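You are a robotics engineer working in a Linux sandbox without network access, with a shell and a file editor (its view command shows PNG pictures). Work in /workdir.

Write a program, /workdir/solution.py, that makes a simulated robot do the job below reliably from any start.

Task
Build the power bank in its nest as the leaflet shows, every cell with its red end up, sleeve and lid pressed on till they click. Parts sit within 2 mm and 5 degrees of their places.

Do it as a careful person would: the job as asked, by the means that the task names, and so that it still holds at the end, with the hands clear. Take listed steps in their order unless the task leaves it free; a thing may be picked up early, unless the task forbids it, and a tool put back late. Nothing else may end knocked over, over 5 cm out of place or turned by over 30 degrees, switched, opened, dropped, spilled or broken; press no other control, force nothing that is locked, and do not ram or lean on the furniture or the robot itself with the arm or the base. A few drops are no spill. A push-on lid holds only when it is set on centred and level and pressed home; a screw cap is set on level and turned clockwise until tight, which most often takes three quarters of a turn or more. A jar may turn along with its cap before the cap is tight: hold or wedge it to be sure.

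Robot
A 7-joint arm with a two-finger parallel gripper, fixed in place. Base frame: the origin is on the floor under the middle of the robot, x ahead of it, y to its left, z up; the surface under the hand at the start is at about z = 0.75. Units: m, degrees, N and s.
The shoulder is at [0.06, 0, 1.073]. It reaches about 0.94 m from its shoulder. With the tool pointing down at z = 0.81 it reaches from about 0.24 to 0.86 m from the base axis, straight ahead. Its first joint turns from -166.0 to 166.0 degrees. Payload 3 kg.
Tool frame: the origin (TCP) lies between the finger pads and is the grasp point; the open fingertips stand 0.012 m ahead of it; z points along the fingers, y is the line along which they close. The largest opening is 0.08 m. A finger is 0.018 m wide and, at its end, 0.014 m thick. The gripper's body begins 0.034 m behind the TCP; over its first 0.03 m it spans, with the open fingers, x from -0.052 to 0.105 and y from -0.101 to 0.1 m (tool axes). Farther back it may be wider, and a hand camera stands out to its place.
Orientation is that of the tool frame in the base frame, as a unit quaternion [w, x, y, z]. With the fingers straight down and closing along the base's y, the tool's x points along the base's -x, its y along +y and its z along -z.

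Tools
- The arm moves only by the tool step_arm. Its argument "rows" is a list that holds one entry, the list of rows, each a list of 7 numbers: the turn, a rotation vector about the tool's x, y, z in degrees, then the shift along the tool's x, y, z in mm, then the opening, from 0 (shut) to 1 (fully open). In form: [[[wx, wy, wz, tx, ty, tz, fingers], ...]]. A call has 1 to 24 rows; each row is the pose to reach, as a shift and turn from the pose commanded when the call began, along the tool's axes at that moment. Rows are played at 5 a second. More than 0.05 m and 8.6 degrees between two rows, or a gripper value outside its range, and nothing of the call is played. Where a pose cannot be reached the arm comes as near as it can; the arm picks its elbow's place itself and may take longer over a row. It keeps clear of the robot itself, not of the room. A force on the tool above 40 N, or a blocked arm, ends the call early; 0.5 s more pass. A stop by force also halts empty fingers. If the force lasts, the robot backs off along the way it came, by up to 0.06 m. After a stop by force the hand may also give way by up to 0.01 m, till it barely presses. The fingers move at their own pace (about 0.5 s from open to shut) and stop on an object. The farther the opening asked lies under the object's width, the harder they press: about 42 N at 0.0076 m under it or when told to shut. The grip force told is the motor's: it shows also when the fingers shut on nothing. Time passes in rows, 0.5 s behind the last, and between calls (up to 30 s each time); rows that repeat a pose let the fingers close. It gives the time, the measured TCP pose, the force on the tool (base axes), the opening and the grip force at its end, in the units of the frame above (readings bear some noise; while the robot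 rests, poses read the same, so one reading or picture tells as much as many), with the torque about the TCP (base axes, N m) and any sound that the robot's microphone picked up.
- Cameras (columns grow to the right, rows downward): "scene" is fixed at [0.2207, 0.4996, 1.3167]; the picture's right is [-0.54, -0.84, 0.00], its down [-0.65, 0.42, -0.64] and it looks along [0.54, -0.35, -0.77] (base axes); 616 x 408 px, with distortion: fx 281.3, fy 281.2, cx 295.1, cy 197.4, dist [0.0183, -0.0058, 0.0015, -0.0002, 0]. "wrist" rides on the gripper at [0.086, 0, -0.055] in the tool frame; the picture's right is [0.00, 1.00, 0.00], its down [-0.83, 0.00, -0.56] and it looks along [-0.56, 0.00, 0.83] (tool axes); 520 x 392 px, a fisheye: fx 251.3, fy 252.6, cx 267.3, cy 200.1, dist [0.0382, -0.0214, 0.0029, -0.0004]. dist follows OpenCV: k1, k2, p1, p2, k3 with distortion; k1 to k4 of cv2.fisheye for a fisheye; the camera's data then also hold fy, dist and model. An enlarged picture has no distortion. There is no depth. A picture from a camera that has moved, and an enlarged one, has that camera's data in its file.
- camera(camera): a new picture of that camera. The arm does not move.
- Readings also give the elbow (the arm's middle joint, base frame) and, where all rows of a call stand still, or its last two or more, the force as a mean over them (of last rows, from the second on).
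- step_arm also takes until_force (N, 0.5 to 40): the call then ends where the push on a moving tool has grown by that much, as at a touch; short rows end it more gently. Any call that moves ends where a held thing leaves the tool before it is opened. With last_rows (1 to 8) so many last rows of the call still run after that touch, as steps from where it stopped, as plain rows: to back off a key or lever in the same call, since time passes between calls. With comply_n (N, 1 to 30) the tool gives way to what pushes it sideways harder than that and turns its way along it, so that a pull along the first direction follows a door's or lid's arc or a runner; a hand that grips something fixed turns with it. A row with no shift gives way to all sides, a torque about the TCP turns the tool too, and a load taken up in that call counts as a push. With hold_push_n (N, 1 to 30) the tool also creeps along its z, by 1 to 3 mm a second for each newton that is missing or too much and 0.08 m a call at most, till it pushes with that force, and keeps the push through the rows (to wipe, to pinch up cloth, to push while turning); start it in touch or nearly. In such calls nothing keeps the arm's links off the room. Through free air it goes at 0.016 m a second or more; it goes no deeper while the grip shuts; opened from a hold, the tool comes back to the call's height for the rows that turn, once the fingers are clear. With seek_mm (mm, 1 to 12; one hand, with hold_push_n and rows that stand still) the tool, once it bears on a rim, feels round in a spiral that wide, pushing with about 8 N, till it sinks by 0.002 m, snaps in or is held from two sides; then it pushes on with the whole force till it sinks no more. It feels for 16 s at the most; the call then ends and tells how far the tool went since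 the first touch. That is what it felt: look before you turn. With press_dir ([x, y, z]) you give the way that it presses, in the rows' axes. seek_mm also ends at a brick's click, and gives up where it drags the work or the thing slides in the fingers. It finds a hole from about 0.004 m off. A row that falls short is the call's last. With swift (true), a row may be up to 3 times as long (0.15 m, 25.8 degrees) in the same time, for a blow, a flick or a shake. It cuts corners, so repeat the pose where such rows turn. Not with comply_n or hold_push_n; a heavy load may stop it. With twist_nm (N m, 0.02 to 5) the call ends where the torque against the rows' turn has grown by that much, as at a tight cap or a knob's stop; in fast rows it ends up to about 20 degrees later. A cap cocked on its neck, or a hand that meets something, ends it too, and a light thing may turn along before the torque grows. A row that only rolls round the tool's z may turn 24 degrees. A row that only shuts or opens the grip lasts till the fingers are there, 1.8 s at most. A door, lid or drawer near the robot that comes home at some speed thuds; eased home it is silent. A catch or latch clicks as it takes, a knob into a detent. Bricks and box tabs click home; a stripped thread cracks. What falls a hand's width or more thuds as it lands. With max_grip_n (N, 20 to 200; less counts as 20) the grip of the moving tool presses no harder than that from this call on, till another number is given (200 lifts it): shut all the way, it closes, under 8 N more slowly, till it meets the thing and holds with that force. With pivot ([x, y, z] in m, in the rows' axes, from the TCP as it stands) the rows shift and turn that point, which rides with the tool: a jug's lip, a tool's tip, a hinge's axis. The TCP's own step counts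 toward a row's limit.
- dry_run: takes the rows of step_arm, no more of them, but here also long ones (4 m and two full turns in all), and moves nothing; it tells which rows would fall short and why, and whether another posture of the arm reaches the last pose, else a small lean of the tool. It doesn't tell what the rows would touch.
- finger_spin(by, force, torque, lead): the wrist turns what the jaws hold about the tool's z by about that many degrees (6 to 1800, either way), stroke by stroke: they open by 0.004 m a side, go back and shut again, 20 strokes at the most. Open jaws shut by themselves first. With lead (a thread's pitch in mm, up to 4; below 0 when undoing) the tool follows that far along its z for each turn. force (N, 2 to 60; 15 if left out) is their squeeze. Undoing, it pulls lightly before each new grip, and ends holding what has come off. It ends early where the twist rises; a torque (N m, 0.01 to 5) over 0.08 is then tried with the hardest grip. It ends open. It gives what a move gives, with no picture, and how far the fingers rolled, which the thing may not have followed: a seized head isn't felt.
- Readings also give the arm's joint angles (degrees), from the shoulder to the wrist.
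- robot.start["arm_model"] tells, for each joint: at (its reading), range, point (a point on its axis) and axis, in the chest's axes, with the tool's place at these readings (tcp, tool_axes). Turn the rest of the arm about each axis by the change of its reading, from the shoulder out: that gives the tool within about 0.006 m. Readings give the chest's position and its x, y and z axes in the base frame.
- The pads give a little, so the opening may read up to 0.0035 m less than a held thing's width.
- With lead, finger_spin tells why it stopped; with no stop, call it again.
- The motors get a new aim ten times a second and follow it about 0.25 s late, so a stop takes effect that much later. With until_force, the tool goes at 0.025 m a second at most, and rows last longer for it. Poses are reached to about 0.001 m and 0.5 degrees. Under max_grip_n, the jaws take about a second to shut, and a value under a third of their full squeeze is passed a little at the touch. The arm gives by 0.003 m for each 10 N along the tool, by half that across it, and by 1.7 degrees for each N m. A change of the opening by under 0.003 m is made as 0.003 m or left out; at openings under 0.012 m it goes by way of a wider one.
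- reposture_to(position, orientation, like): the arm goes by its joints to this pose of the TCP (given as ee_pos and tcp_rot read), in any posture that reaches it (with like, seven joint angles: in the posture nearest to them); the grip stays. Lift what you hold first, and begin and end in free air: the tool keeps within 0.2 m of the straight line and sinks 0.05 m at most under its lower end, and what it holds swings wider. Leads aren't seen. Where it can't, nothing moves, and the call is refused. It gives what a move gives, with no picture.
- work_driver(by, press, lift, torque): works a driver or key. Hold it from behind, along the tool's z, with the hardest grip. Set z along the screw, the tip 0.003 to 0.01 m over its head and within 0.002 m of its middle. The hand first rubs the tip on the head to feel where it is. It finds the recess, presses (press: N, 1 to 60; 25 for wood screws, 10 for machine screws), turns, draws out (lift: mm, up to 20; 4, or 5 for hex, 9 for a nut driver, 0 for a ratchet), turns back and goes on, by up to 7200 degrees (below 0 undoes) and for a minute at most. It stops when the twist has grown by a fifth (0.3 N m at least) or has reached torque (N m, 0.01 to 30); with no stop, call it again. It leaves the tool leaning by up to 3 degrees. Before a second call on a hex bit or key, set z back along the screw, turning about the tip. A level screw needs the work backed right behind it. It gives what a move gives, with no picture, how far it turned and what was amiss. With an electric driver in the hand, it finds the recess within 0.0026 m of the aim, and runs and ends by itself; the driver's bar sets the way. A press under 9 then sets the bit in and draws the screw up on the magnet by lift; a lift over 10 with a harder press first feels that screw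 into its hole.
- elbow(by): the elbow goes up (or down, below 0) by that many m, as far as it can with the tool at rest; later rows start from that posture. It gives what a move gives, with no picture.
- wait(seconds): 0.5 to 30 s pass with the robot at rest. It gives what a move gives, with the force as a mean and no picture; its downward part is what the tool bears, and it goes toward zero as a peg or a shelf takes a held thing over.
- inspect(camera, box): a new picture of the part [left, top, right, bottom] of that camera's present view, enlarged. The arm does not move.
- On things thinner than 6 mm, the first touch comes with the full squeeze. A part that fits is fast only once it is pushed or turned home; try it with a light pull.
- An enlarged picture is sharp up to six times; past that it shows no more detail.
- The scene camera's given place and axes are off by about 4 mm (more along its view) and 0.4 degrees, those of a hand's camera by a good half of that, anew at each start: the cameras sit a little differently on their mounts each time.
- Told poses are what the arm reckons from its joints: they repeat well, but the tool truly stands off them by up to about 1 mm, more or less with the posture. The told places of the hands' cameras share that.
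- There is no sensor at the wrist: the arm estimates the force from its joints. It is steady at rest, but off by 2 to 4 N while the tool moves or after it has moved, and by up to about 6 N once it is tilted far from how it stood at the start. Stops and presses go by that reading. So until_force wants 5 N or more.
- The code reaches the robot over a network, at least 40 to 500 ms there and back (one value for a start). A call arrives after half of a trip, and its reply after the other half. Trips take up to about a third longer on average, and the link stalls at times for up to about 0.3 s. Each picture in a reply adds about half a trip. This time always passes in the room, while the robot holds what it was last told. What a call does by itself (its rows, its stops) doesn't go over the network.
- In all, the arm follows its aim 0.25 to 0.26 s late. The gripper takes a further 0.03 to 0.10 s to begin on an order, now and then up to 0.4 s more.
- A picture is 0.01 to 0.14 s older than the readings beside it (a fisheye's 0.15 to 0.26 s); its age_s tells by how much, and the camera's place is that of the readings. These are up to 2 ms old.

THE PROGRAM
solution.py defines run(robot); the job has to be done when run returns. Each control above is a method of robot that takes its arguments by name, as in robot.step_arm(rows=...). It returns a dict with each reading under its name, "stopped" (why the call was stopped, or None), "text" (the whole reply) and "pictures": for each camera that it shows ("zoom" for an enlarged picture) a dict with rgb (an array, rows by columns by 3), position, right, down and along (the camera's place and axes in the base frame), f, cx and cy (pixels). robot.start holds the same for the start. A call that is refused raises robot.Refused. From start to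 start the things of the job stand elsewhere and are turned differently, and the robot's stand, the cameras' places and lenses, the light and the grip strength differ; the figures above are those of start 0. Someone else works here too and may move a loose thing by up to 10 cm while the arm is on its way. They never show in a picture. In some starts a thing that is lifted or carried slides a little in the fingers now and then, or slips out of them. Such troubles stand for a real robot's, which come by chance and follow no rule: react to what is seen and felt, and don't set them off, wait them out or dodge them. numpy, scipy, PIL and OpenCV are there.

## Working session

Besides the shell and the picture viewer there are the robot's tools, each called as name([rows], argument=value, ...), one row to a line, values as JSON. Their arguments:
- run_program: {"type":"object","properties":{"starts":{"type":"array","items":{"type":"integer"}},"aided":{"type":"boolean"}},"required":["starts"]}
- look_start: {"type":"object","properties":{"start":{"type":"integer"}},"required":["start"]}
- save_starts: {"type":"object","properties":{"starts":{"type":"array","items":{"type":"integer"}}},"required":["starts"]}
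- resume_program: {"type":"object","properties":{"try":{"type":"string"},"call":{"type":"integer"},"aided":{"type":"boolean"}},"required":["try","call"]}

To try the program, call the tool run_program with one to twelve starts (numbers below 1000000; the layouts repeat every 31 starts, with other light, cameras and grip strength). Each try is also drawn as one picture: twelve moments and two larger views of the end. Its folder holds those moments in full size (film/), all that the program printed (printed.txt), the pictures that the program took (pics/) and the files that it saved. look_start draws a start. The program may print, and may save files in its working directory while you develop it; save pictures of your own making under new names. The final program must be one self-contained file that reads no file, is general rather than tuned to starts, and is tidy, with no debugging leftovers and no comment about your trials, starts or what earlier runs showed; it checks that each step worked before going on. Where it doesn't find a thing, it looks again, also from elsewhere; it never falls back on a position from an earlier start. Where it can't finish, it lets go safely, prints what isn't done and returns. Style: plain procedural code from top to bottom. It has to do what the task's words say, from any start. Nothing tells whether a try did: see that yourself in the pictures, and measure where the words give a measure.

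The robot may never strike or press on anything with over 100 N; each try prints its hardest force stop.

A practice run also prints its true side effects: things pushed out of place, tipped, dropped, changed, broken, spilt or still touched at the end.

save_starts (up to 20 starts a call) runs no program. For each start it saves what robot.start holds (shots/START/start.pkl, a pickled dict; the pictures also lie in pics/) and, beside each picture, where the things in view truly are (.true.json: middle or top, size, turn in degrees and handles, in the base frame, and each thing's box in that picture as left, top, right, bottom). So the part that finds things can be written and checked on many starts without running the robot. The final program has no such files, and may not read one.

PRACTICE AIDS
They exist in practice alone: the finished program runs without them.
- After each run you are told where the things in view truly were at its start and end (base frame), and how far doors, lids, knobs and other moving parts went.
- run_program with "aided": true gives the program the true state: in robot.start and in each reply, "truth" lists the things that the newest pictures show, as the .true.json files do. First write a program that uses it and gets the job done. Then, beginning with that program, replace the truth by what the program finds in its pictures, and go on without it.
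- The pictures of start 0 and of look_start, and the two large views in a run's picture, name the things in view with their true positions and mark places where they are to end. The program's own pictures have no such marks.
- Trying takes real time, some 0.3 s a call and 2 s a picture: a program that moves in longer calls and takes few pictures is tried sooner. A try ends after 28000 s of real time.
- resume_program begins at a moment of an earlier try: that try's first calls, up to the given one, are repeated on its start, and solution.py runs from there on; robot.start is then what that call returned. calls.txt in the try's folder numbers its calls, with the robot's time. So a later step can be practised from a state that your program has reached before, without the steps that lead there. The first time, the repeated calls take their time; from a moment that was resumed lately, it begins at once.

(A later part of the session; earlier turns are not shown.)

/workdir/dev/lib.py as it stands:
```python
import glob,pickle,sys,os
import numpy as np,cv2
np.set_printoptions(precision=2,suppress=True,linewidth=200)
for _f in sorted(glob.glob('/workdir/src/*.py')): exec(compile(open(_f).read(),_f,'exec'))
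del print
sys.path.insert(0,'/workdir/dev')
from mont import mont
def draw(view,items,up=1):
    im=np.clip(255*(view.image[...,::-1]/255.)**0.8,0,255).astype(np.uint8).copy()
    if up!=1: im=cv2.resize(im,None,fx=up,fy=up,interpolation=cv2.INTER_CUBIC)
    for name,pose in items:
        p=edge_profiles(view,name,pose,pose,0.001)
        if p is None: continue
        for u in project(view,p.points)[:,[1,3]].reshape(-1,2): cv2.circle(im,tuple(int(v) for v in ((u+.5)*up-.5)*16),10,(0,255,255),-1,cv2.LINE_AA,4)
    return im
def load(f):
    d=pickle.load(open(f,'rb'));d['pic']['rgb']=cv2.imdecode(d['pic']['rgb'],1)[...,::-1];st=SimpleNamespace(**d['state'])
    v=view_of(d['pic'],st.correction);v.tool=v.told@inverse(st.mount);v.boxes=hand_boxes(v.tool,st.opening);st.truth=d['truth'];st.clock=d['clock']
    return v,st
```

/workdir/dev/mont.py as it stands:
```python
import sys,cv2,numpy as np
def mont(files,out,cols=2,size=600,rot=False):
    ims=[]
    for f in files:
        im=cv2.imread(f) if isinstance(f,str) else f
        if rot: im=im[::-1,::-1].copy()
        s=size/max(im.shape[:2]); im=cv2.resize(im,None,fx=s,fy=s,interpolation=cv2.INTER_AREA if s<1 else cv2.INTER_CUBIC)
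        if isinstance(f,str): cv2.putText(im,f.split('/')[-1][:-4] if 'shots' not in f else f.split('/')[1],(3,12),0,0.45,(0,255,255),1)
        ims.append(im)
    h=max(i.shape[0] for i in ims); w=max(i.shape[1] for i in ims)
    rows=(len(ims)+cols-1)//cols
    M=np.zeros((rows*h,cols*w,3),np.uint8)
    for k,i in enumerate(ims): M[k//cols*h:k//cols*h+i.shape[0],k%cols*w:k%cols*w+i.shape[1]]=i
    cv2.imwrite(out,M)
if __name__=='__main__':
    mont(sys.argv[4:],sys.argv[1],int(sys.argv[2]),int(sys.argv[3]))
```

```bash
cd /workdir; cat src/57_search.py; cat src/60_plan.py
```

```text
# ---------------------------------------------------------------- searching for a part in any attitude

LOOKALIKES = {"cap": "cell", "board": "lid", "lid": "board"}


def colour_map(job, view, name):
    """How much each pixel speaks for a part being there, or against it. Known parts may hide it,
    and those of its own colour tell nothing."""
    likeness = tint(name, cv2.GaussianBlur(view.image, (0, 0), 2), view.white) - 0.4
    for part in job.built + job.loose:
        outline = cv2.convexHull(project(view, corners_of(part.name, part.pose, MM)).astype(np.int32))
        covered = cv2.fillConvexPoly(np.zeros(likeness.shape, np.uint8), outline, 1) > 0
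        likeness[covered] = likeness[covered].clip(-0.1, 0 if part.name in (name, LOOKALIKES.get(name)) else 1)
    return cv2.GaussianBlur(likeness, (0, 0), 6)


def patches_of(half):
    """The middles of patches that cover a box, and their normals, as long as the patches are large."""
    counts = np.maximum(1, np.round(half / (4.5 * MM))).astype(int)
    middles, normals = [], []
    for axis in range(3):
        lines = [((np.arange(count) + 0.5) / count * 2 - 1) * size for count, size in zip(counts, half)]
        lines[axis] = np.array([-1, 1]) * half[axis]
        middles.append(np.stack(np.meshgrid(*lines), -1).reshape(-1, 3))
        normals.append(np.tile(np.eye(3)[axis] * np.prod(np.delete(half / counts, axis)), (len(middles[-1]), 1)))
    return np.concatenate(middles), np.concatenate(normals)


def poses_by_colour(job, views, name, point):
    """Draws random poses round a point toward those whose outline covers most of the part's colour.
    Gives the best few that differ."""
    points = points_of(name)[points_of(name)[:, 2] < (2 * MM if name == "board" else 1)]
    middle, half = (points.max(0) + points.min(0)) / 2, np.ptp(points, axis=0) / 2
    patches, normals = patches_of(half)
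    maps = [colour_map(job, view, name) for view in views]

    def scores_of(places, turns):
        axes = turns.as_matrix().transpose(0, 2, 1)
        spots, total = patches @ axes + places[:, None], 0
        for view, likeness in zip(views, maps):
            pixels = project(view, spots).astype(np.float32)
            facing = np.abs(np.sum(normals @ axes * unit(view.pose[:3, 3] - places)[:, None], -1))
            total = total + np.sum(facing * cv2.remap(likeness, pixels[..., 0], pixels[..., 1], cv2.INTER_LINEAR), 1)
        return total - 0.2 * np.maximum(0, job.bench[2, 3] - spots[..., 2].min(1))

    random = np.random.default_rng(0)
    places = random.uniform([*point[:2] - 0.06, job.bench[2, 3]], [*point[:2] + 0.06, point[2] + 0.04], (4000, 3))
    turns = Rotation.from_quat(random.normal(size=(4000, 4)))
    scores = scores_of(places, turns)
    for count, stride in ((400, 1), (200, 0.5), (100, 0.25), (60, 0.1)):
        best = np.argsort(-scores)[:count]
        places, turns, scores = places[best], turns[best], scores[best]
        for _ in range(25):
            tried_places = places + random.normal(0, 6 * MM * stride, (count, 3))
            tried_turns = Rotation.from_rotvec(random.normal(0, 0.3 * stride, (count, 3))) * turns
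            tried = scores_of(tried_places, tried_turns)
            better = (tried > scores) & (np.abs(tried_places - point)[:, :2].max(1) < 0.07)
            places[better], turns[better], scores[better] = tried_places[better], tried_turns[better], tried[better]
    poses = []
    for i in np.argsort(-scores):
        pose = pose_of(places[i], turns[i].as_matrix())
        if scores[i] > 0 and all(gap_to(apply(pose, patches), [(other, half)]).max() > 4 * MM for other in poses):
            poses.append(pose)
    return [way @ shift(*-middle) for pose in poses[:3] for way in (pose, pose @ turn("y", 180))]


def lettering_lean(view, pose):
    """Above 0 if the two lines of lettering on the sleeve stand upright along its z, the shorter over
    the longer; below 0 if they stand on their heads; 0 if they can't be read."""
    toward = unit(apply(inverse(pose), view.pose[:3, 3]))[1]
    face = pose @ shift(0, np.sign(toward) * 26.5 * MM, 36 * MM) @ turn("x", 90)
    colours, shown = laid_flat(view, face, np.arange(-31, 31, 0.25) * MM, np.arange(-16, 16, 0.25) * MM)
    grey = cv2.GaussianBlur(colours.mean(-1), (0, 0), 1)
    ink = 1 - grey / ndimage.grey_closing(grey + 1e-3, 15)
    ink = ink > max(0.04, 0.35 * np.percentile(ink, 98))
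    lower, upper = (np.nonzero(half)[1] for half in np.split(ink, 2))
    stray = ink[:16].sum() + ink[-16:].sum()
    if abs(toward) < 0.3 or not shown.all() or min(len(lower), len(upper)) < 400 or stray > 0.1 * ink.sum():
        return 0
    longer = np.ptp(np.percentile(lower, [2, 98])) / np.ptp(np.percentile(upper, [2, 98])) - 1
    print("lettering", round(longer, 2), len(lower), len(upper))  # DEV
    return longer if 0.07 < abs(longer) < 0.35 else 0


def close_views(job, point, attempt):
    """Enlarged pictures of the surroundings of a point, from up to three sides that nothing hides it from."""
    around = point + np.array([[x, y, z] for x in (-1, 1) for y in (-1, 1) for z in (-0.4, 0.4)]) * 0.06
    boxes = [box for part in job.built for box in boxes_of(part.name, part.pose)]
    boxes = boxes if gap_to(point[None], boxes)[0] > 5 * MM else []
    views, used = [], []
    sides = np.array([20, 135, -100, 80, -45, 180, 50, -15, 110, -135]) + (0, 25, -25)[attempt % 3]
    for lean, side in ((lean, side) for lean in (0, 15, 28) for side in sides):
        tool = viewpoint(job, point, heading(point - job.shoulder) + side, lean, 0.21)
        fresh = len(views) < 3 and all(abs((side - other + 180) % 360 - 180) > 50 for other in used)
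        if fresh and not hidden(point[None], (tool @ job.mount)[:3, 3], boxes)[0] and go_if_able(job, tool):
            views.append(with_white(job, look(job, around)))
            used.append(side)
    return views


def best_explanation(job, views, name, point, guesses):
    """The part in the pose that the pictures bear out best, if there is one that could be true."""
    solid, views = obstacles(job, job.built + job.loose), [among_parts(job, view) for view in views]
    best, best_score = None, 0.55
    for guess in guesses + ([] if name == "sleeve" else poses_by_colour(job, views, name, point)):
        pose, _ = likeliest_fit(views, name, guess, ([2.5, 2.5, 2.5, 3, 3, 3], [7, 7, 7, 11, 11, 8]))
        pose = red_end_up(views, pose) if name == "cell" else pose
        pose, score = fit_part(views, name, pose, [1.5, 1.5, 1.5, 2, 2, 2], loose=2)
        support = score  # DEV
        if name == "cell":
            score *= min(1, 0.1 + np.mean([cell_match(view, pose) for view in views]))
        elif name != "sleeve":
            score *= min(1, 0.2 + 1.4 * np.mean(colour_matches(views, name, pose)))
            score -= 0.1 * (pose[2, 2] < 0)
        points = apply(pose, points_of(name))
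        rests = rise_over(points, solid, -1.5 * MM).max() < 2 * MM and gap_to(points, obstacles(job)).min() < 5 * MM
        print(f"   guess {middle_of(part_of(name, pose))} z {pose[:3, 2]} s {support:.2f} {score:.2f} {rests}")  # DEV
        if rests and score > best_score and not place_is_taken(job, part_of(name, pose)):
            best, best_score = pose, score
    if best is None:
        return None
    if name == "sleeve" and (sum(lettering_lean(view, best) for view in views) or best[2, 2] + 0.7) < 0:
        best = end_for_end(name, best)
    return part_of(name, canonical(name, best))


def refit_neighbours(job, views, part):
    """Fits the loose parts beside a part anew, since it may have pushed them as it fell."""
    for other in job.loose:
        if gap_to(apply(part.pose, points_of(part.name)), boxes_of(other.name, other.pose)).min() < 25 * MM:
            past = [seen_past(among_parts(job, view, other), boxes_of(part.name, part.pose)) for view in views]
            pose, support = likeliest_fit(past, other.name, other.pose, ([2, 2, 0.5, 0, 0, 2], [10, 10, 0.5, 0, 0, 10]))
            note("neighbour " + other.name, pose, support, other.pose)  # DEV
            if support > 0.7:
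                other.pose = pose


def search(job, views, name, attempt):
    """Looks closely at the places where a missing part may be: where pictures of the bench seem to show it,
    under where it was last seen, and in its seat. Gives it, or None."""
    leads = [part for part in candidates_in(job, views, name, missing(job).count(name) + sum(
        part.name == name for part in job.loose)) if part.score > 0.25 and not place_is_taken(job, part)]
    last = job.last_seen.get(name)
    if last:
        for lead in leads:
            lead.score -= np.linalg.norm((middle_of(lead) - middle_of(last))[:2])
        leads.append(part_of(name, dropped(job, last)))
        leads[-1].score = 0.5
    if name == STEPS[len(job.built)]:
        leads.append(part_of(name, seat_of(job, name, last.pose if last else np.eye(4))))
        leads[-1].score = 0.4
    print("leads", name, [(middle_of(p).round(3).tolist(), round(p.score, 2)) for p in leads])  # DEV
    for _ in range(4):
        if not leads:
            break
        point = middle_of(max(leads, key=lambda lead: lead.score))
        near = [lead.pose for lead in leads if np.linalg.norm(middle_of(lead) - point) < 0.05]
        leads = [lead for lead in leads if np.linalg.norm(middle_of(lead) - point) > 0.03]
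        close = close_views(job, point, attempt)
        keep_study(job, name, point, near, len(close))  # DEV
        part = best_explanation(job, close, name, point, near) if close else None
        if part:
            refit_neighbours(job, close, part)
            return part
    return None


def dropped(job, part):
    """The pose in which a part would first touch something if it fell straight down."""
    return raised(part.pose, np.clip(rise_over(apply(part.pose, points_of(part.name)), obstacles(job)).max(), -0.3, 0))


# ---------------------------------------------------------------- choosing grasps and places

RACK_PITCH = 34 * MM
RACK_SLOTS = [(-0.14, 0.04 + RACK_PITCH * i) for i in range(6)]
RACK_HEIGHT = 3.8 * MM
PLATE_REST, REST_HEIGHT = (-0.025, 0.165), 11 * MM
FIXTURES = [
    (shift(0.2, 0, -0.05), np.array([0.43, 1.0, 0.05])),                            # the bench
    (shift(-0.14, 0.125, 0.002), np.array([0.04, 0.105, 0.002])),                   # the cell rack
    (shift(*PLATE_REST, 0.0015), np.array([0.03, 0.03, 0.0015])),                   # the plate's rest
    (shift(*PLATE_REST, 0.005), np.array([0.017, 0.027, 0.005])),
    (shift(0.19) @ turn("y", 35) @ shift(0.1, 0, 0.16), np.array([0.1, 1.0, 0.18])),  # the leaflets
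    (shift(0, -0.6, 0.04), np.array([0.2, 0.205, 0.04])),                           # other work, right and left
    (shift(0, 0.6, 0.021), np.array([0.2, 0.215, 0.021])),
]
# What the fingers close on, in mm: its length, width and top, and how far down they take it to seat
# it and to shift it about.
HANDLES = {"plate": (69, 47, 1.5, 3.6, 3.6), "spacer": (69, 47, 20, 9.5, 14), "cap": (69, 47, 12, 9, 10.3),
           "board": (42, 14, 16.6, 9.5, 12.5), "sleeve": (75, 53, 72, 15, 15), "lid": (75, 53, 11, 5.3, 9.3)}
LEANS = (0, -15, 15, -25, 28, -33, -42)


def obstacles(job, without=(), doubt=0.0):
    """The boxes of the things on the bench. Those of loose parts are widened by the doubt about their places,
    but for the cells, which lie too close together for that."""
    boxes = [(job.bench @ pose, half) for pose, half in FIXTURES] + boxes_of("nest", job.nest)
    for parts, wider in ((job.built, 0.0), (job.loose, doubt)):
        for part in parts:
            if not any(part is other for other in without):
                boxes += [(pose, half + wider * (part.name != "cell") * (1 - np.abs(pose[2, :3])))
                          for pose, half in boxes_of(part.name, part.pose)]
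    return boxes


def hand_fits(job, tool, opening, boxes, room=0.7 * MM):
    return (gap_to(apply(tool, finger_points(opening)), boxes).min() > room
            and gap_to(apply(tool, PALM_POINTS), boxes).min() > room + 5 * MM)


def is_upright(pose):
    return pose[2, 2] > 0.9


def grasp_of(pose, width, cost):
    return SimpleNamespace(pose=pose, width=width, cost=cost, opening=min(width + 9 * MM, FULL_OPENING), feels=False)


def grasps_from_above(length, width, tips, leans, offsets, cost=0.0):
    """Grasps across the width of a level frame, with the fingers' lowest point at a given height."""
    grasps = []
    for flip in (0, 180):
        for lean in leans:
            angle = np.radians(abs(lean))
            height = tips + (7.5 * np.cos(angle) + 4.5 * np.sin(angle) + 4.5) * MM
            for offset in np.array(offsets) * (length / 2 - 10 * MM):
                pose = turn("z", flip) @ shift(offset, 0, height) @ turn("y", -lean) @ DOWN
                grasps.append(grasp_of(pose, width, cost + abs(lean) / 8 + abs(offset) / (10 * MM)))
    return grasps


def turned(grasps, frame):
    return [SimpleNamespace(**{**vars(grasp), "pose": frame @ grasp.pose}) for grasp in grasps]


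def upright_grasps(name, seating):
    length, width, top, seat_depth, shift_depth = np.array(HANDLES[name]) * MM
    tips = top - (seat_depth if seating else shift_depth)
    leans, offsets = ((0, -10, 10), (0, 0.4, -0.4)) if seating else (LEANS, (0, 0.5, 1, -0.6, -1))
    grasps = grasps_from_above(length, width, tips, leans, offsets)
    if not (seating and name == "sleeve"):
        grasps += turned(grasps_from_above(width, length, tips, leans, offsets, 2.5), turn("z", 90))
    if name == "plate":
        for grasp in grasps_from_above(length, width, 1.5 * MM, (0,), (0, 0.5, -0.5), 6):
            grasp.feels = True
            grasps.append(grasp)
    return grasps


def lying_grasps(name):
    """Grasps from above on a cell or the sleeve that lies with its y, or the sleeve's x, up."""
    level = pose_of(rotation=[[0, 1, 0], [0, 0, 1], [1, 0, 0]])
    if name == "cell":
        across = [grasp for depth, cost in ((5, 1), (2.5, 5)) for grasp in grasps_from_above(
            CELL_LENGTH, 2 * CELL_RADIUS, -depth * MM, LEANS, (0, 0.6, -0.6, 1.1, -1.1), cost)]
        by_the_ends = grasps_from_above(26 * MM, CELL_LENGTH, -6 * MM, LEANS, (0, 1, -1))
        return turned(across + turned(by_the_ends, turn("z", 90)), shift(z=CELL_LENGTH / 2) @ level)
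    grasps = []
    for roll, width, height in ((0, 75, 53), (180, 75, 53), (90, 53, 75), (-90, 53, 75)):
        flat = grasps_from_above(72 * MM, width * MM, (height / 2 - 20) * MM, (0, -15, 15, -30), (0, 0.6, -0.6))
        grasps += turned(flat, turn("z", roll) @ shift(z=36 * MM) @ level)
    return grasps


def upending_grasps(name):
    """Grasps on the top end with the hand at 45 degrees, so that it leans as much with the part
    lying as with the part standing."""
    leaning = turn("z", -90) @ turn("y", -45) @ DOWN
    if name == "cell":
        return [grasp_of(shift(0, 6.2 * MM, CELL_LENGTH + 1.5 * MM) @ leaning, 2 * CELL_RADIUS, 0)]
    return [grasp_of(turn("z", roll) @ shift(0, (height / 2 - 11) * MM, 64 * MM) @ leaning, width * MM, 0)
            for roll, width, height in ((0, 75, 53), (180, 75, 53), (90, 53, 75), (-90, 53, 75))]


def bottom_end_grasps(name):
    return turned(upending_grasps(name), end_for_end(name, np.eye(4)))


def seating_grasps(name):
    return upending_grasps(name) if name == "cell" else upright_grasps(name, True)


def backed(tool, by):
    return tool @ shift(z=-by)


def withdrawn(tool):
    return raised(backed(tool, 20 * MM), 30 * MM)


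def pick_cost(job, pose, grasp, boxes):
    """How awkward a grasp is. One that has failed there is dearer, and out of the question after a second time."""
    tool = pose @ grasp.pose
    failures = sum(distance(tool, other) < 8 * MM and abs(tool[:3, 1] @ other[:3, 1]) > 0.9 for other in job.failed_grasps)
    if failures > 1 or tool[2, 2] > -0.6 or abs(tool[2, 1]) > 0.3 or not within_reach(job, tool):
        return np.inf
    if not all(hand_fits(job, backed(tool, by), grasp.opening, boxes) for by in (0, 20 * MM, 60 * MM)):
        return np.inf
    costs = postures(job, [backed(tool, 65 * MM), tool, raised(tool, 30 * MM)])[1]
    return grasp.cost + 8 * failures + costs.min(initial=np.inf)


def place_cost(job, pose, grasp, boxes):
    tool = pose @ grasp.pose
    if tool[2, 2] > -0.5 or abs(tool[2, 1]) > 0.3 or not within_reach(job, tool):
        return np.inf
    if not hand_fits(job, tool, grasp.width + 4 * MM, boxes, 0.3 * MM):
        return np.inf
    return postures(job, [raised(tool, 70 * MM), tool, withdrawn(tool)])[1].min(initial=np.inf)


def cheapest(options, cost_of, enough=8):
    """The cheapest of (lower bound, option) pairs, found without costing them all; None if none will do."""
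    best, best_cost, found = None, np.inf, 0
    for bound, option in sorted(options, key=lambda pair: pair[0]):
        if bound >= best_cost or found >= enough:
            break
        cost = cost_of(option)
        found += np.isfinite(cost)
        if cost < best_cost:
            best, best_cost = option, cost
    return best, best_cost


def best_move(job, part, grasps, places, without=(), then=None):
    """The grasp and the place, out of (cost, pose) pairs, that suit each other and the arm best.
    then(pose) adds what the next step would cost from a place."""
    boxes = obstacles(job, [part, *without], 4 * MM)
    chosen, later = {}, {}

    def cost_of_place(index, grasp):
        bound, pose = places[index]
        cost = bound + place_cost(job, pose, grasp, boxes)
        if then and np.isfinite(cost):
            if index not in later:
                later[index] = then(pose)
            cost += later[index]
        return cost

    def cost_of_grasp(grasp):
        cost = pick_cost(job, part.pose, grasp, boxes)
        if not np.isfinite(cost):
            return cost
        options = [(bound, index) for index, (bound, _) in enumerate(places)]
        chosen[id(grasp)], more = cheapest(options, lambda index: cost_of_place(index, grasp), 24 if not then else 6)
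        return cost + more

    grasp, cost = cheapest([(grasp.cost, grasp) for grasp in grasps], cost_of_grasp, 4)
    return grasp and SimpleNamespace(part=part, grasp=grasp, place=places[chosen[id(grasp)]][1], cost=cost, seats=False)


def next_pick_cost(job, part, grasps, without):
    """What taking the part with one of these grasps would cost, as a function of where it is put."""
    boxes = obstacles(job, [part, *without], 4 * MM)
    return lambda pose: cheapest([(g.cost, g) for g in grasps], lambda g: pick_cost(job, pose, g, boxes), 2)[1]


def free_places(job, part, attitude, bearings, radius, away_from=None):
    """Poses on the bare bench, with their costs: the roomier, the nearer to where the part is and the nearer
    to a radius from the shoulder, the cheaper. The attitude is turned to these bearings from the shoulder's line."""
    points = apply(attitude, points_of(part.name))
    attitude = shift(*-points.mean(0)[:2], -points[:, 2].min()) @ attitude
    spots = apply(job.bench, [[x, y, 0] for x in np.arange(-0.16, 0.13, 0.02) for y in np.arange(-0.3, 0.31, 0.02)])
    boxes = obstacles(job, [part])[1:]
    room = gap_to(spots + 5 * MM * UP, boxes)
    costs = (np.maximum(0, np.abs(np.linalg.norm((spots - job.shoulder)[:, :2], axis=1) - radius) - 0.05) / 0.04
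             + np.maximum(0, 0.08 - room) / 0.02 + np.linalg.norm(spots - middle_of(part), axis=1) / 0.15
             + np.maximum(0, 0.16 - np.linalg.norm(spots - job.nest[:3, 3], axis=1)) / 0.03)
    if away_from:
        room[np.linalg.norm(spots - middle_of(away_from), axis=1) < 0.17] = 0
    places, taken = [], []
    for i in np.argsort(costs):
        if room[i] > 0.045 and len(taken) < 14 and all(np.linalg.norm(spots[i] - spot) > 0.035 for spot in taken):
            taken.append(spots[i])
            for bearing, cost in bearings:
                pose = shift(*spots[i]) @ turn("z", heading(spots[i] - job.shoulder) + bearing) @ attitude
                if gap_to(apply(pose, points_of(part.name)), boxes).min() > 10 * MM:
                    places.append((costs[i] + cost, pose))
    return places


def free_slots(job, cell):
    """The empty slots of the rack, as poses of a cell that lies there either way round
    with its red end standing out of the row."""
    places = []
    for x, y in RACK_SLOTS:
        middle = job.bench @ shift(x, y, RACK_HEIGHT + CELL_RADIUS)
        cost = np.linalg.norm(middle_of(cell) - middle[:3, 3]) / 0.1
        for way in (90, -90):
            for out in (16, 20):
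                pose = middle @ turn("z", way) @ turn("x", 90) @ shift(z=out * MM - CELL_LENGTH / 2)
                if gap_to(apply(pose, points_of("cell")), loose_boxes(job, cell)).min(initial=1) > 5 * MM:
                    places.append((cost + out / 20, pose))
    return places


def loose_boxes(job, without=None):
    return [box for part in job.loose if part is not without for box in boxes_of(part.name, part.pose)]


def attitude_of(pose):
    """How a part would rest on the bench, with its heading taken out: that of its x when it stands,
    else that of its z."""
    most = np.abs(pose[2, :3]).argmax()
    upward = pose[:3, most] * np.sign(pose[2, most])
    righting = np.radians(angle_between(upward, UP)) * unit(np.cross(upward, UP))
    level = step_of(np.r_[0, 0, 0, righting]) @ pose_of(rotation=pose[:3, :3])
    return turn("z", -heading(level[:3, 0 if most == 2 else 2])) @ level


def handier_move(job, part, without=(), away_from=None):
    """A move that brings a part nearer to being seated: turned round, stood up or fetched nearer."""
    name = part.name
    seatable = next_pick_cost(job, part, seating_grasps(name), without)
    toward_robot = [(180 + off, abs(abs(off) - 30) / 30) for off in (-50, -30, 0, 30, 50)]
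    if name == "cell":
        grasps = lying_grasps(name)
        tilted = abs(part.pose[2, 2]) > 0.2
        if tilted:
            grasps += upending_grasps(name) + bottom_end_grasps(name)
        in_the_rack = free_slots(job, part)
        on_the_bench = free_places(job, part, ON_ITS_FACE, toward_robot, 0.62, away_from)
        return (best_move(job, part, grasps, in_the_rack, without, seatable)
                or best_move(job, part, grasps, on_the_bench, without, seatable)
                or (tilted and best_move(job, part, grasps, in_the_rack + on_the_bench, without)))
    standing = free_places(job, part, np.eye(4), [(bearing, 0) for bearing in range(0, 360, 30)], 0.63, away_from)
    if name != "sleeve" or is_upright(part.pose):
        return best_move(job, part, upright_grasps(name, False), standing, without, seatable)
    move = best_move(job, part, upending_grasps(name), standing, without, seatable)
    if move and (move.cost < 14 or part.moves):
        return move
    upendable = next_pick_cost(job, part, upending_grasps(name), without)
    if part.pose[2, 2] < -0.7:
        lying = free_places(job, part, ON_ITS_FACE, toward_robot + [(way, 3) for way in (0, 60, -60)], 0.70, away_from)
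        lying += [(cost, pose @ turn("z", 180)) for cost, pose in lying]
        return best_move(job, part, bottom_end_grasps(name), lying, without)
    lying = free_places(job, part, attitude_of(part.pose), toward_robot, 0.70, away_from)
    return best_move(job, part, lying_grasps(name), lying, without, upendable) or move


def plan_for(job, part, seats, without=()):
    """The next move on the way from where a part is to its seat; its field seats tells if it is the last."""
    direct = best_move(job, part, seating_grasps(part.name), seats, without)
    if direct and (direct.cost < 12 or part.moves):
        detour = None
    else:
        detour = handier_move(job, part, without)
    if direct and not detour:
        direct.seats = True
    return detour or direct


def next_move(job, parts, seats):
    """The next move toward seating one of some like parts, the first if it can be;
    if need be, that of another part which is in the way."""
    for part in parts:
        stands = part.name == "cell" and abs(part.pose[2, 2]) > 0.8
        for _ in range(12 if stands else 1):
            move = plan_for(job, part, seats)
            if move:
                return move
            part.pose = part.pose @ turn("z", 30 * stands)
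        if np.linalg.norm((middle_of(part) - job.nest[:3, 3])[:2]) < 0.08:
            break
    part = parts[0]
    for other in sorted(job.loose, key=lambda other: np.linalg.norm(middle_of(other) - middle_of(part))):
        near = np.linalg.norm(middle_of(other) - middle_of(part)) < 0.17
        if other.name != part.name and near and plan_for(job, part, seats, [other]):
            move = handier_move(job, other, away_from=part)
            if move:
                return move
    return None


def drag_for(job, part):
    """A way to draw a part with the shut fingertips to where it has more room: the tool's poses at
    the start and at the end. There is none for a part high on the stack, which that would upset."""
    boxes, points, middle = obstacles(job, [part]), apply(part.pose, points_of(part.name)), middle_of(part)
    if np.linalg.norm((middle - job.nest[:3, 3])[:2]) < 0.05 and points[:, 2].max() > job.bench[2, 3] + 0.06:
        return None

    def room(way):
        low = [np.minimum(gap_to(points + share * way, boxes[1:]), 0.02).mean() for share in (0.2, 0.5, 1)]
        return np.mean(low) + 0.2 * min(gap_to((middle + way + 0.06 * UP)[None], boxes[1:])[0], 0.12)

    ways = sorted((turn("z", bearing)[:3, 0] * 0.06 for bearing in range(0, 360, 30)), key=room)[:-6:-1]
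    spots = [middle] + [0.3 * middle + 0.7 * points[(points @ way).argmax()] for way in ways]
    for lean in (0, 20, -20, 40, -40):
        for spot in spots:
            under = np.linalg.norm((points - spot)[:, :2], axis=1) < 0.012
            spot = shift(*spot[:2], points[under, 2].max(initial=middle[2]) + 12 * MM)
            for bearing in heading(middle - job.shoulder) + np.arange(0, 360, 20):
                start = spot @ turn("z", bearing) @ turn("y", lean) @ DOWN
                if not all(hand_fits(job, raised(start, height), 0, boxes) for height in (-3 * MM, 0.04)):
                    continue
                for way in ways:
                    tools = [raised(start, 0.04), start, shift(*way / 2) @ start, shift(*way) @ start]
                    if all(hand_fits(job, tool, 0, boxes) for tool in tools[2:]) and len(postures(job, tools)[0]):
                        return start, tools[-1]
    return None
```

```bash
cd /workdir; grep -n "def rise_over" -A25 src/20_shapes.py; ls runs/014_start129/s*.pkl | head; cat dev/t26.py; cat dev/views.py
```

```text
145:def rise_over(points, boxes, margin=0.0):
146-    """How far each point would have to rise to be over all the boxes; below 0 where it could sink."""
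147-    rise = np.full(len(points), -1.0)
148-    for enter, leave in crossings(points, UP, boxes, margin):
149-        rise = np.where(enter < leave, np.maximum(rise, leave), rise)
150-    return rise
151-
152-
153-def gap_to(points, boxes):
154-    """How far each point is from the nearest box; below 0 inside one."""
155-    gaps = np.full(len(points), 1.0)
156-    for pose, half in boxes:
157-        out = np.abs((points - pose[:3, 3]) @ pose[:3, :3]) - half
158-        gaps = np.minimum(gaps, np.linalg.norm(np.maximum(out, 0), axis=1) + np.minimum(out.max(1), 0))
159-    return gaps
160-
161-
162-def hand_boxes(tool, opening):
163-    side = opening / MM / 2
164-    parts = [block(64, 204, -100, -36)]
165-    for sign in (-1, 1):
166-        parts += [block(18, 14, -7, 12, (0, sign * (side + 7))), block(20, 18, -36, -7, (0, sign * (side + 17)))]
167-    return [(tool @ shift(*middle), half) for middle, half in parts]
168-
169-
170-def box_points(middle, half, spacing):
runs/014_start129/s011.pkl
runs/014_start129/s019.pkl
runs/014_start129/s026.pkl
runs/014_start129/s032.pkl
runs/014_start129/s039.pkl
runs/014_start129/s042.pkl
runs/014_start129/s048.pkl
runs/014_start129/s061.pkl
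runs/014_start129/s072.pkl
runs/014_start129/s079.pkl
from lib import *
ims=[]
for f in sys.argv[1:]:
    f='/workdir/runs/'+f+'.pkl';s=pickle.load(open(f,'rb'));R=os.path.dirname(f)
    vs=[load(f'{R}/v{n:03d}.pkl') for n in s['views']];job=vs[-1][1];name=s['name']
    views=[with_white(job,v) for v,_ in vs]
    part=best_explanation(job,views,name,s['point'],s['near'])
    if part is None: print('None');continue
    print(middle_of(part).round(4).tolist(),part.pose[:3,2])
    for v in views:
        if name=='cell':
            c,sh=along_cell(v,part.pose,[3,5,60,62]);print((np.log(c/v.white)@[1,0,-1]*sh).round(1),v.white,cell_match(v,part.pose),cell_match(v,end_for_end(name,part.pose)))
        print(fit_part([v],name,part.pose,[.3]*6)[1],colour_matches([v],name,part.pose))
        ims.append(draw(v,[(name,part.pose)]))
mont(ims,'/workdir/pics/a.png',3,520)
# views.py RUN cols size n n RUN2 n...  -> pics/a.png with the model state *before* the fit drawn if n ends with +
from lib import *
run=glob.glob(f'/workdir/runs/{sys.argv[1]}*')[0];ims=[]
for a in sys.argv[4:]:
    if '_' in a: run=glob.glob(f'/workdir/runs/{a}*')[0];continue
    v,st=load(f"{run}/v{int(a.rstrip('+')):03d}.pkl")
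    items=[(p.name,p.pose) for p in st.loose+st.built]+([(st.held.name,v.tool@st.held.pose)] if st.held else [])
    im=draw(v,items if a.endswith('+') else []);cv2.putText(im,a,(5,20),0,.7,(0,255,0),2);ims.append(im)
mont(ims,'/workdir/pics/a.png',int(sys.argv[2]),int(sys.argv[3]))
```

```bash
cd /workdir/dev; python views.py 014_start129 3 520 24+ 25+ 26+ 30+ 31+ 32+; cat lib.py; cat ../src/20_shapes.py
```

```text
import glob,pickle,sys,os
import numpy as np,cv2
np.set_printoptions(precision=2,suppress=True,linewidth=200)
for _f in sorted(glob.glob('/workdir/src/*.py')): exec(compile(open(_f).read(),_f,'exec'))
del print
sys.path.insert(0,'/workdir/dev')
from mont import mont
def draw(view,items,up=1):
    im=np.clip(255*(view.image[...,::-1]/255.)**0.8,0,255).astype(np.uint8).copy()
    if up!=1: im=cv2.resize(im,None,fx=up,fy=up,interpolation=cv2.INTER_CUBIC)
    for name,pose in items:
        p=edge_profiles(view,name,pose,pose,0.001)
        if p is None: continue
        for u in project(view,p.points)[:,[1,3]].reshape(-1,2): cv2.circle(im,tuple(int(v) for v in ((u+.5)*up-.5)*16),10,(0,255,255),-1,cv2.LINE_AA,4)
    return im
def load(f):
    d=pickle.load(open(f,'rb'));d['pic']['rgb']=cv2.imdecode(d['pic']['rgb'],1)[...,::-1];st=SimpleNamespace(**d['state'])
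    v=view_of(d['pic'],st.correction);v.tool=v.told@inverse(st.mount);v.boxes=hand_boxes(v.tool,st.opening);st.truth=d['truth'];st.clock=d['clock']
    return v,st
# ---------------------------------------------------------------- shapes of the parts

def prism(length, width, radius, low, high, at=(0, 0), edges="top bottom sides"):
    """A rounded box in mm, with the edges of it that show in a picture."""
    return SimpleNamespace(half=np.array([length, width]) * MM / 2, radius=radius * MM, low=low * MM,
                           high=high * MM, at=np.array(at) * MM, edges=edges.split())


def block(length, width, low, high, at=(0, 0)):
    """A box in mm, as its middle and its half sizes."""
    return np.array([*at, (low + high) / 2]) * MM, np.array([length, width, high - low]) * MM / 2


def walls(length, width, thickness, low, high):
    return ([block(length, thickness, low, high, (0, side * (width - thickness) / 2)) for side in (-1, 1)]
            + [block(thickness, width, low, high, (side * (length - thickness) / 2, 0)) for side in (-1, 1)])


HOLES = [(x, y) for x in (-22, 0, 22) for y in (-11, 11)]
CELL_RADIUS, CELL_LENGTH = 9.2 * MM, 65 * MM
RIM = 18 * MM

OUTLINES = {
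    "nest": [prism(120.6, 96.4, 5, 0, 5.6, edges="top"), prism(90.6, 67.6, 4, 6, 11.6, edges="top"),
             prism(79.2, 57, 0, 6, 12, edges="top"), prism(75, 53, 3, 6, 17.6, edges="top"),
             prism(70.4, 48.3, 0, 9, 16.5, edges="top"),
             prism(8, 8, 4, 6, 7.8, (-53.5, 0), "top"), prism(8, 8, 4, 6, 7.8, (53.5, 0), "top")],
    "plate": [prism(69, 47, 3, 0, 1.5, edges="contour")] + [prism(12.2, 12.2, 6.1, 0, 1.9, at, "top") for at in HOLES],
    "spacer": ([prism(69, 47, 3, 0, 20)] + [prism(21.1, 21.1, 10.55, 0, 20, at, "top") for at in HOLES]
               + [prism(19, 19, 9.5, 0, 20, at, "under") for at in HOLES]),
    "cell": [prism(18.4, 18.4, 9.2, 0.2, 64.7), prism(18.4, 18.4, 9.2, 57.2, 64.7, edges="band")],
    "cap": [prism(69.1, 47.1, 3, 0, 12.2), prism(59.3, 39.2, 0, 0, 12.2, edges="top"),
            prism(8, 6, 0, 0, 9.6, (-20, 0), "top"), prism(8, 6, 0, 0, 9.6, (20, 0), "top")]
           + [prism(21.1, 21.1, 10.55, 0, 8, at, "under") for at in HOLES],
    "board": [prism(55.8, 36, 1.5, 0, 1.2, edges="contour"), prism(41.9, 14, 0.3, 1.2, 15.6),
              prism(39.9, 12, 0, 0, 16.6, edges="top"), prism(5.3, 5.3, 2.65, 0, 17, edges="top")],
    "sleeve": [prism(75, 53, 3.7, 0, 72), prism(70.3, 48.2, 0, 1.1, 70.9, edges="top bottom")],
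    "lid": [prism(74.9, 53, 4, 5.5, 11), prism(43.2, 16, 0, 0, 11, edges="top under"),
            prism(69, 47, 3, 0, 5.5, edges="under")],
}
BODIES = {
    "nest": ([block(120, 96, 0, 5.6)] + walls(90, 67, 5, 6, 11.6) + walls(74, 52, 1.8, 6, 16.5)
             + walls(75, 53, 1.2, 6, 17.6) + [block(70, 48, 6, 8.8)]),
    "plate": [block(69, 47, 0, 1.5)],
    "spacer": [block(69, 43, 0, 20), block(65, 47, 0, 20)],
    "cell": [block(17, 7, 0, 65), block(7, 17, 0, 65), block(13, 13, 0, 65)],
    "cap": [block(69, 43, 0, 9.5), block(65, 47, 0, 9.5)] + walls(67.5, 45.5, 4, 9.5, 12),
    "board": [block(56, 36, 0, 1.2), block(42, 14, 1.2, 15.6), block(40, 12, 15.6, 16.6)],
    "sleeve": ([block(72.6, 50.6, 1.4, 70.6)] + [block(68, 1.2, 0, 72, (0, y)) for y in (-25.9, 25.9)]
               + [block(1.2, 46, 0, 72, (x, 0)) for x in (-36.9, 36.9)]),
    "lid": [block(75, 47, 5, 11), block(69, 53, 5, 11), block(69, 47, 0, 5)],
}


def part_of(name, pose):
    return SimpleNamespace(name=name, pose=pose, moves=0)


def middle_of(part):
    return apply(part.pose, BODIES[part.name][0][0])


def end_for_end(name, pose):
    """The pose of a part that fills the same place upside down."""
    return pose @ shift(z=height_of(name)) @ turn("y", 180)


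def canonical(name, pose):
    """A cell looks the same however it is rolled; its y is taken to point as far up as it can."""
    return pose @ turn("z", heading(pose[2, :2]) - 90) if name == "cell" else pose


def height_of(name):
    return max(middle[2] + half[2] for middle, half in BODIES[name])


def boxes_of(name, pose):
    return [(pose @ shift(*middle), half) for middle, half in BODIES[name]]


def rim_pieces(shape):
    """Short pieces of a prism's outline: five points each, and the outward normals there."""
    along = np.linspace(-0.4, 0.4, 5)
    if shape.radius >= shape.half.min() - 1e-6:
        count = 12 if shape.radius > 8 * MM else 6
        angles = (np.arange(count)[:, None] + along) * 2 * np.pi / count
        normals = np.stack([np.cos(angles), np.sin(angles)], -1)
        return shape.at + shape.radius * normals, normals
    points, normals = [], []
    for normal in np.array([[1.0, 0], [-1, 0], [0, 1], [0, -1]]):
        tangent = normal[::-1]
        reach = np.abs(tangent) @ shape.half - max(shape.radius, 0.7 * MM)
        count = max(1, round(reach / (3 * MM)))
        spots = ((np.arange(count)[:, None] + 0.5 + along) / count * 2 - 1) * reach
        points.append(shape.at + normal * shape.half + spots[..., None] * tangent)
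        normals.append(np.broadcast_to(normal, points[-1].shape))
    return np.concatenate(points), np.concatenate(normals)


def edge_pieces(name, eye):
    """The pieces of a part's edges that face an eye; both are given in the part's frame."""
    pieces = []
    for shape in OUTLINES[name]:
        points, normals = rim_pieces(shape)
        facing = np.sum(normals[:, 2] * (eye[:2] - points[:, 2]), -1) > 0
        over, under = eye[2] > shape.high, eye[2] < shape.low
        kinds = {"top": [(shape.high, facing | over)], "bottom": [(shape.low, facing | under)],
                 "contour": [(shape.high, ~facing), (shape.low, facing | under)],
                 "band": [(shape.low, facing)], "under": [(shape.low, np.full(len(points), under))]}
        for height, keep in (ring for kind in shape.edges for ring in kinds.get(kind, [])):
            pieces.append(np.concatenate([points[keep], np.full((keep.sum(), 5, 1), height)], -1))
        if "sides" in shape.edges:
            count = max(1, round((shape.high - shape.low) / (6 * MM)))
            heights = shape.low + (shape.high - shape.low) / count * (
                np.arange(count)[:, None] + np.linspace(0.15, 0.85, 5))
            for corner in np.array([[1, 1], [1, -1], [-1, 1], [-1, -1]]):
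                middle = shape.at + corner * (shape.half - shape.radius)
                toward = eye[:2] - middle
                spread = np.arccos(min(1.0, shape.radius / np.linalg.norm(toward)))
                for angle in np.radians(heading(toward)) + np.array([-spread, spread]):
                    normal = np.array([np.cos(angle), np.sin(angle)])
                    if np.all(normal * corner > 0):
                        spot = np.broadcast_to(middle + shape.radius * normal, (count, 5, 2))
                        pieces.append(np.concatenate([spot, heights[..., None]], -1))
    return np.concatenate(pieces)


def crossings(points, rays, boxes, margin):
    """For each box, grown by a margin: how many rays from each point its line enters and leaves the box."""
    for pose, half in boxes:
        start, ray = (points - pose[:3, 3]) @ pose[:3, :3], rays @ pose[:3, :3] + 1e-12
        size = np.maximum(half + margin, 1e-5)
        a, b = (-size - start) / ray, (size - start) / ray
        yield np.minimum(a, b).max(1), np.maximum(a, b).min(1)


def hidden(points, eye, boxes, margin=0.0):
    """Which points lie behind one of the boxes, seen from the eye."""
    result = np.zeros(len(points), bool)
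    for enter, leave in crossings(points, eye - points, boxes, margin):
        result |= (enter < leave) & (leave > 0) & (enter < 1)
    return result


def rise_over(points, boxes, margin=0.0):
    """How far each point would have to rise to be over all the boxes; below 0 where it could sink."""
    rise = np.full(len(points), -1.0)
    for enter, leave in crossings(points, UP, boxes, margin):
        rise = np.where(enter < leave, np.maximum(rise, leave), rise)
    return rise


def gap_to(points, boxes):
    """How far each point is from the nearest box; below 0 inside one."""
    gaps = np.full(len(points), 1.0)
    for pose, half in boxes:
        out = np.abs((points - pose[:3, 3]) @ pose[:3, :3]) - half
        gaps = np.minimum(gaps, np.linalg.norm(np.maximum(out, 0), axis=1) + np.minimum(out.max(1), 0))
    return gaps


def hand_boxes(tool, opening):
    side = opening / MM / 2
    parts = [block(64, 204, -100, -36)]
    for sign in (-1, 1):
        parts += [block(18, 14, -7, 12, (0, sign * (side + 7))), block(20, 18, -36, -7, (0, sign * (side + 17)))]
    return [(tool @ shift(*middle), half) for middle, half in parts]


def box_points(middle, half, spacing):
    """Points all over the faces of a box."""
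    lines = [np.linspace(-h, h, 2 + int(2 * h / spacing)) for h in half]
    points = np.stack(np.meshgrid(*lines), -1).reshape(-1, 3)
    return middle + points[np.any(np.abs(points) > half - 1e-9, 1)]


def points_of(name):
    return np.concatenate([box_points(*body, 8 * MM) for body in BODIES[name]])


PALM_POINTS = np.concatenate([box_points(*body, 12 * MM) for body in (
    block(44, 202, -44, -34), block(84, 202, -110, -44, (-10, 0)), block(36, 44, -95, -44, (87, 0)),
    block(110, 110, -250, -110))])


def finger_points(opening):
    """Points round both fingers, whose ends have rounded corners."""
    outline = [(x * sign, z) for sign in (-1, 1) for x, z in ((0, 12), (4.5, 12), (7.7, 10.7), (9, 7.5), (9, 0), (9, -7))]
    points = [(x, y, z) for x, z in outline for y in (0, 7, 14)]
    points += [(x, y, z) for x in (-10, 10) for z, ys in ((-18, (14, 21)), (-26, (12, 26))) for y in ys]
    points = np.array(points) * MM + [0, opening / 2, 0]
    return np.concatenate([points, points * [1, -1, 1]])
```

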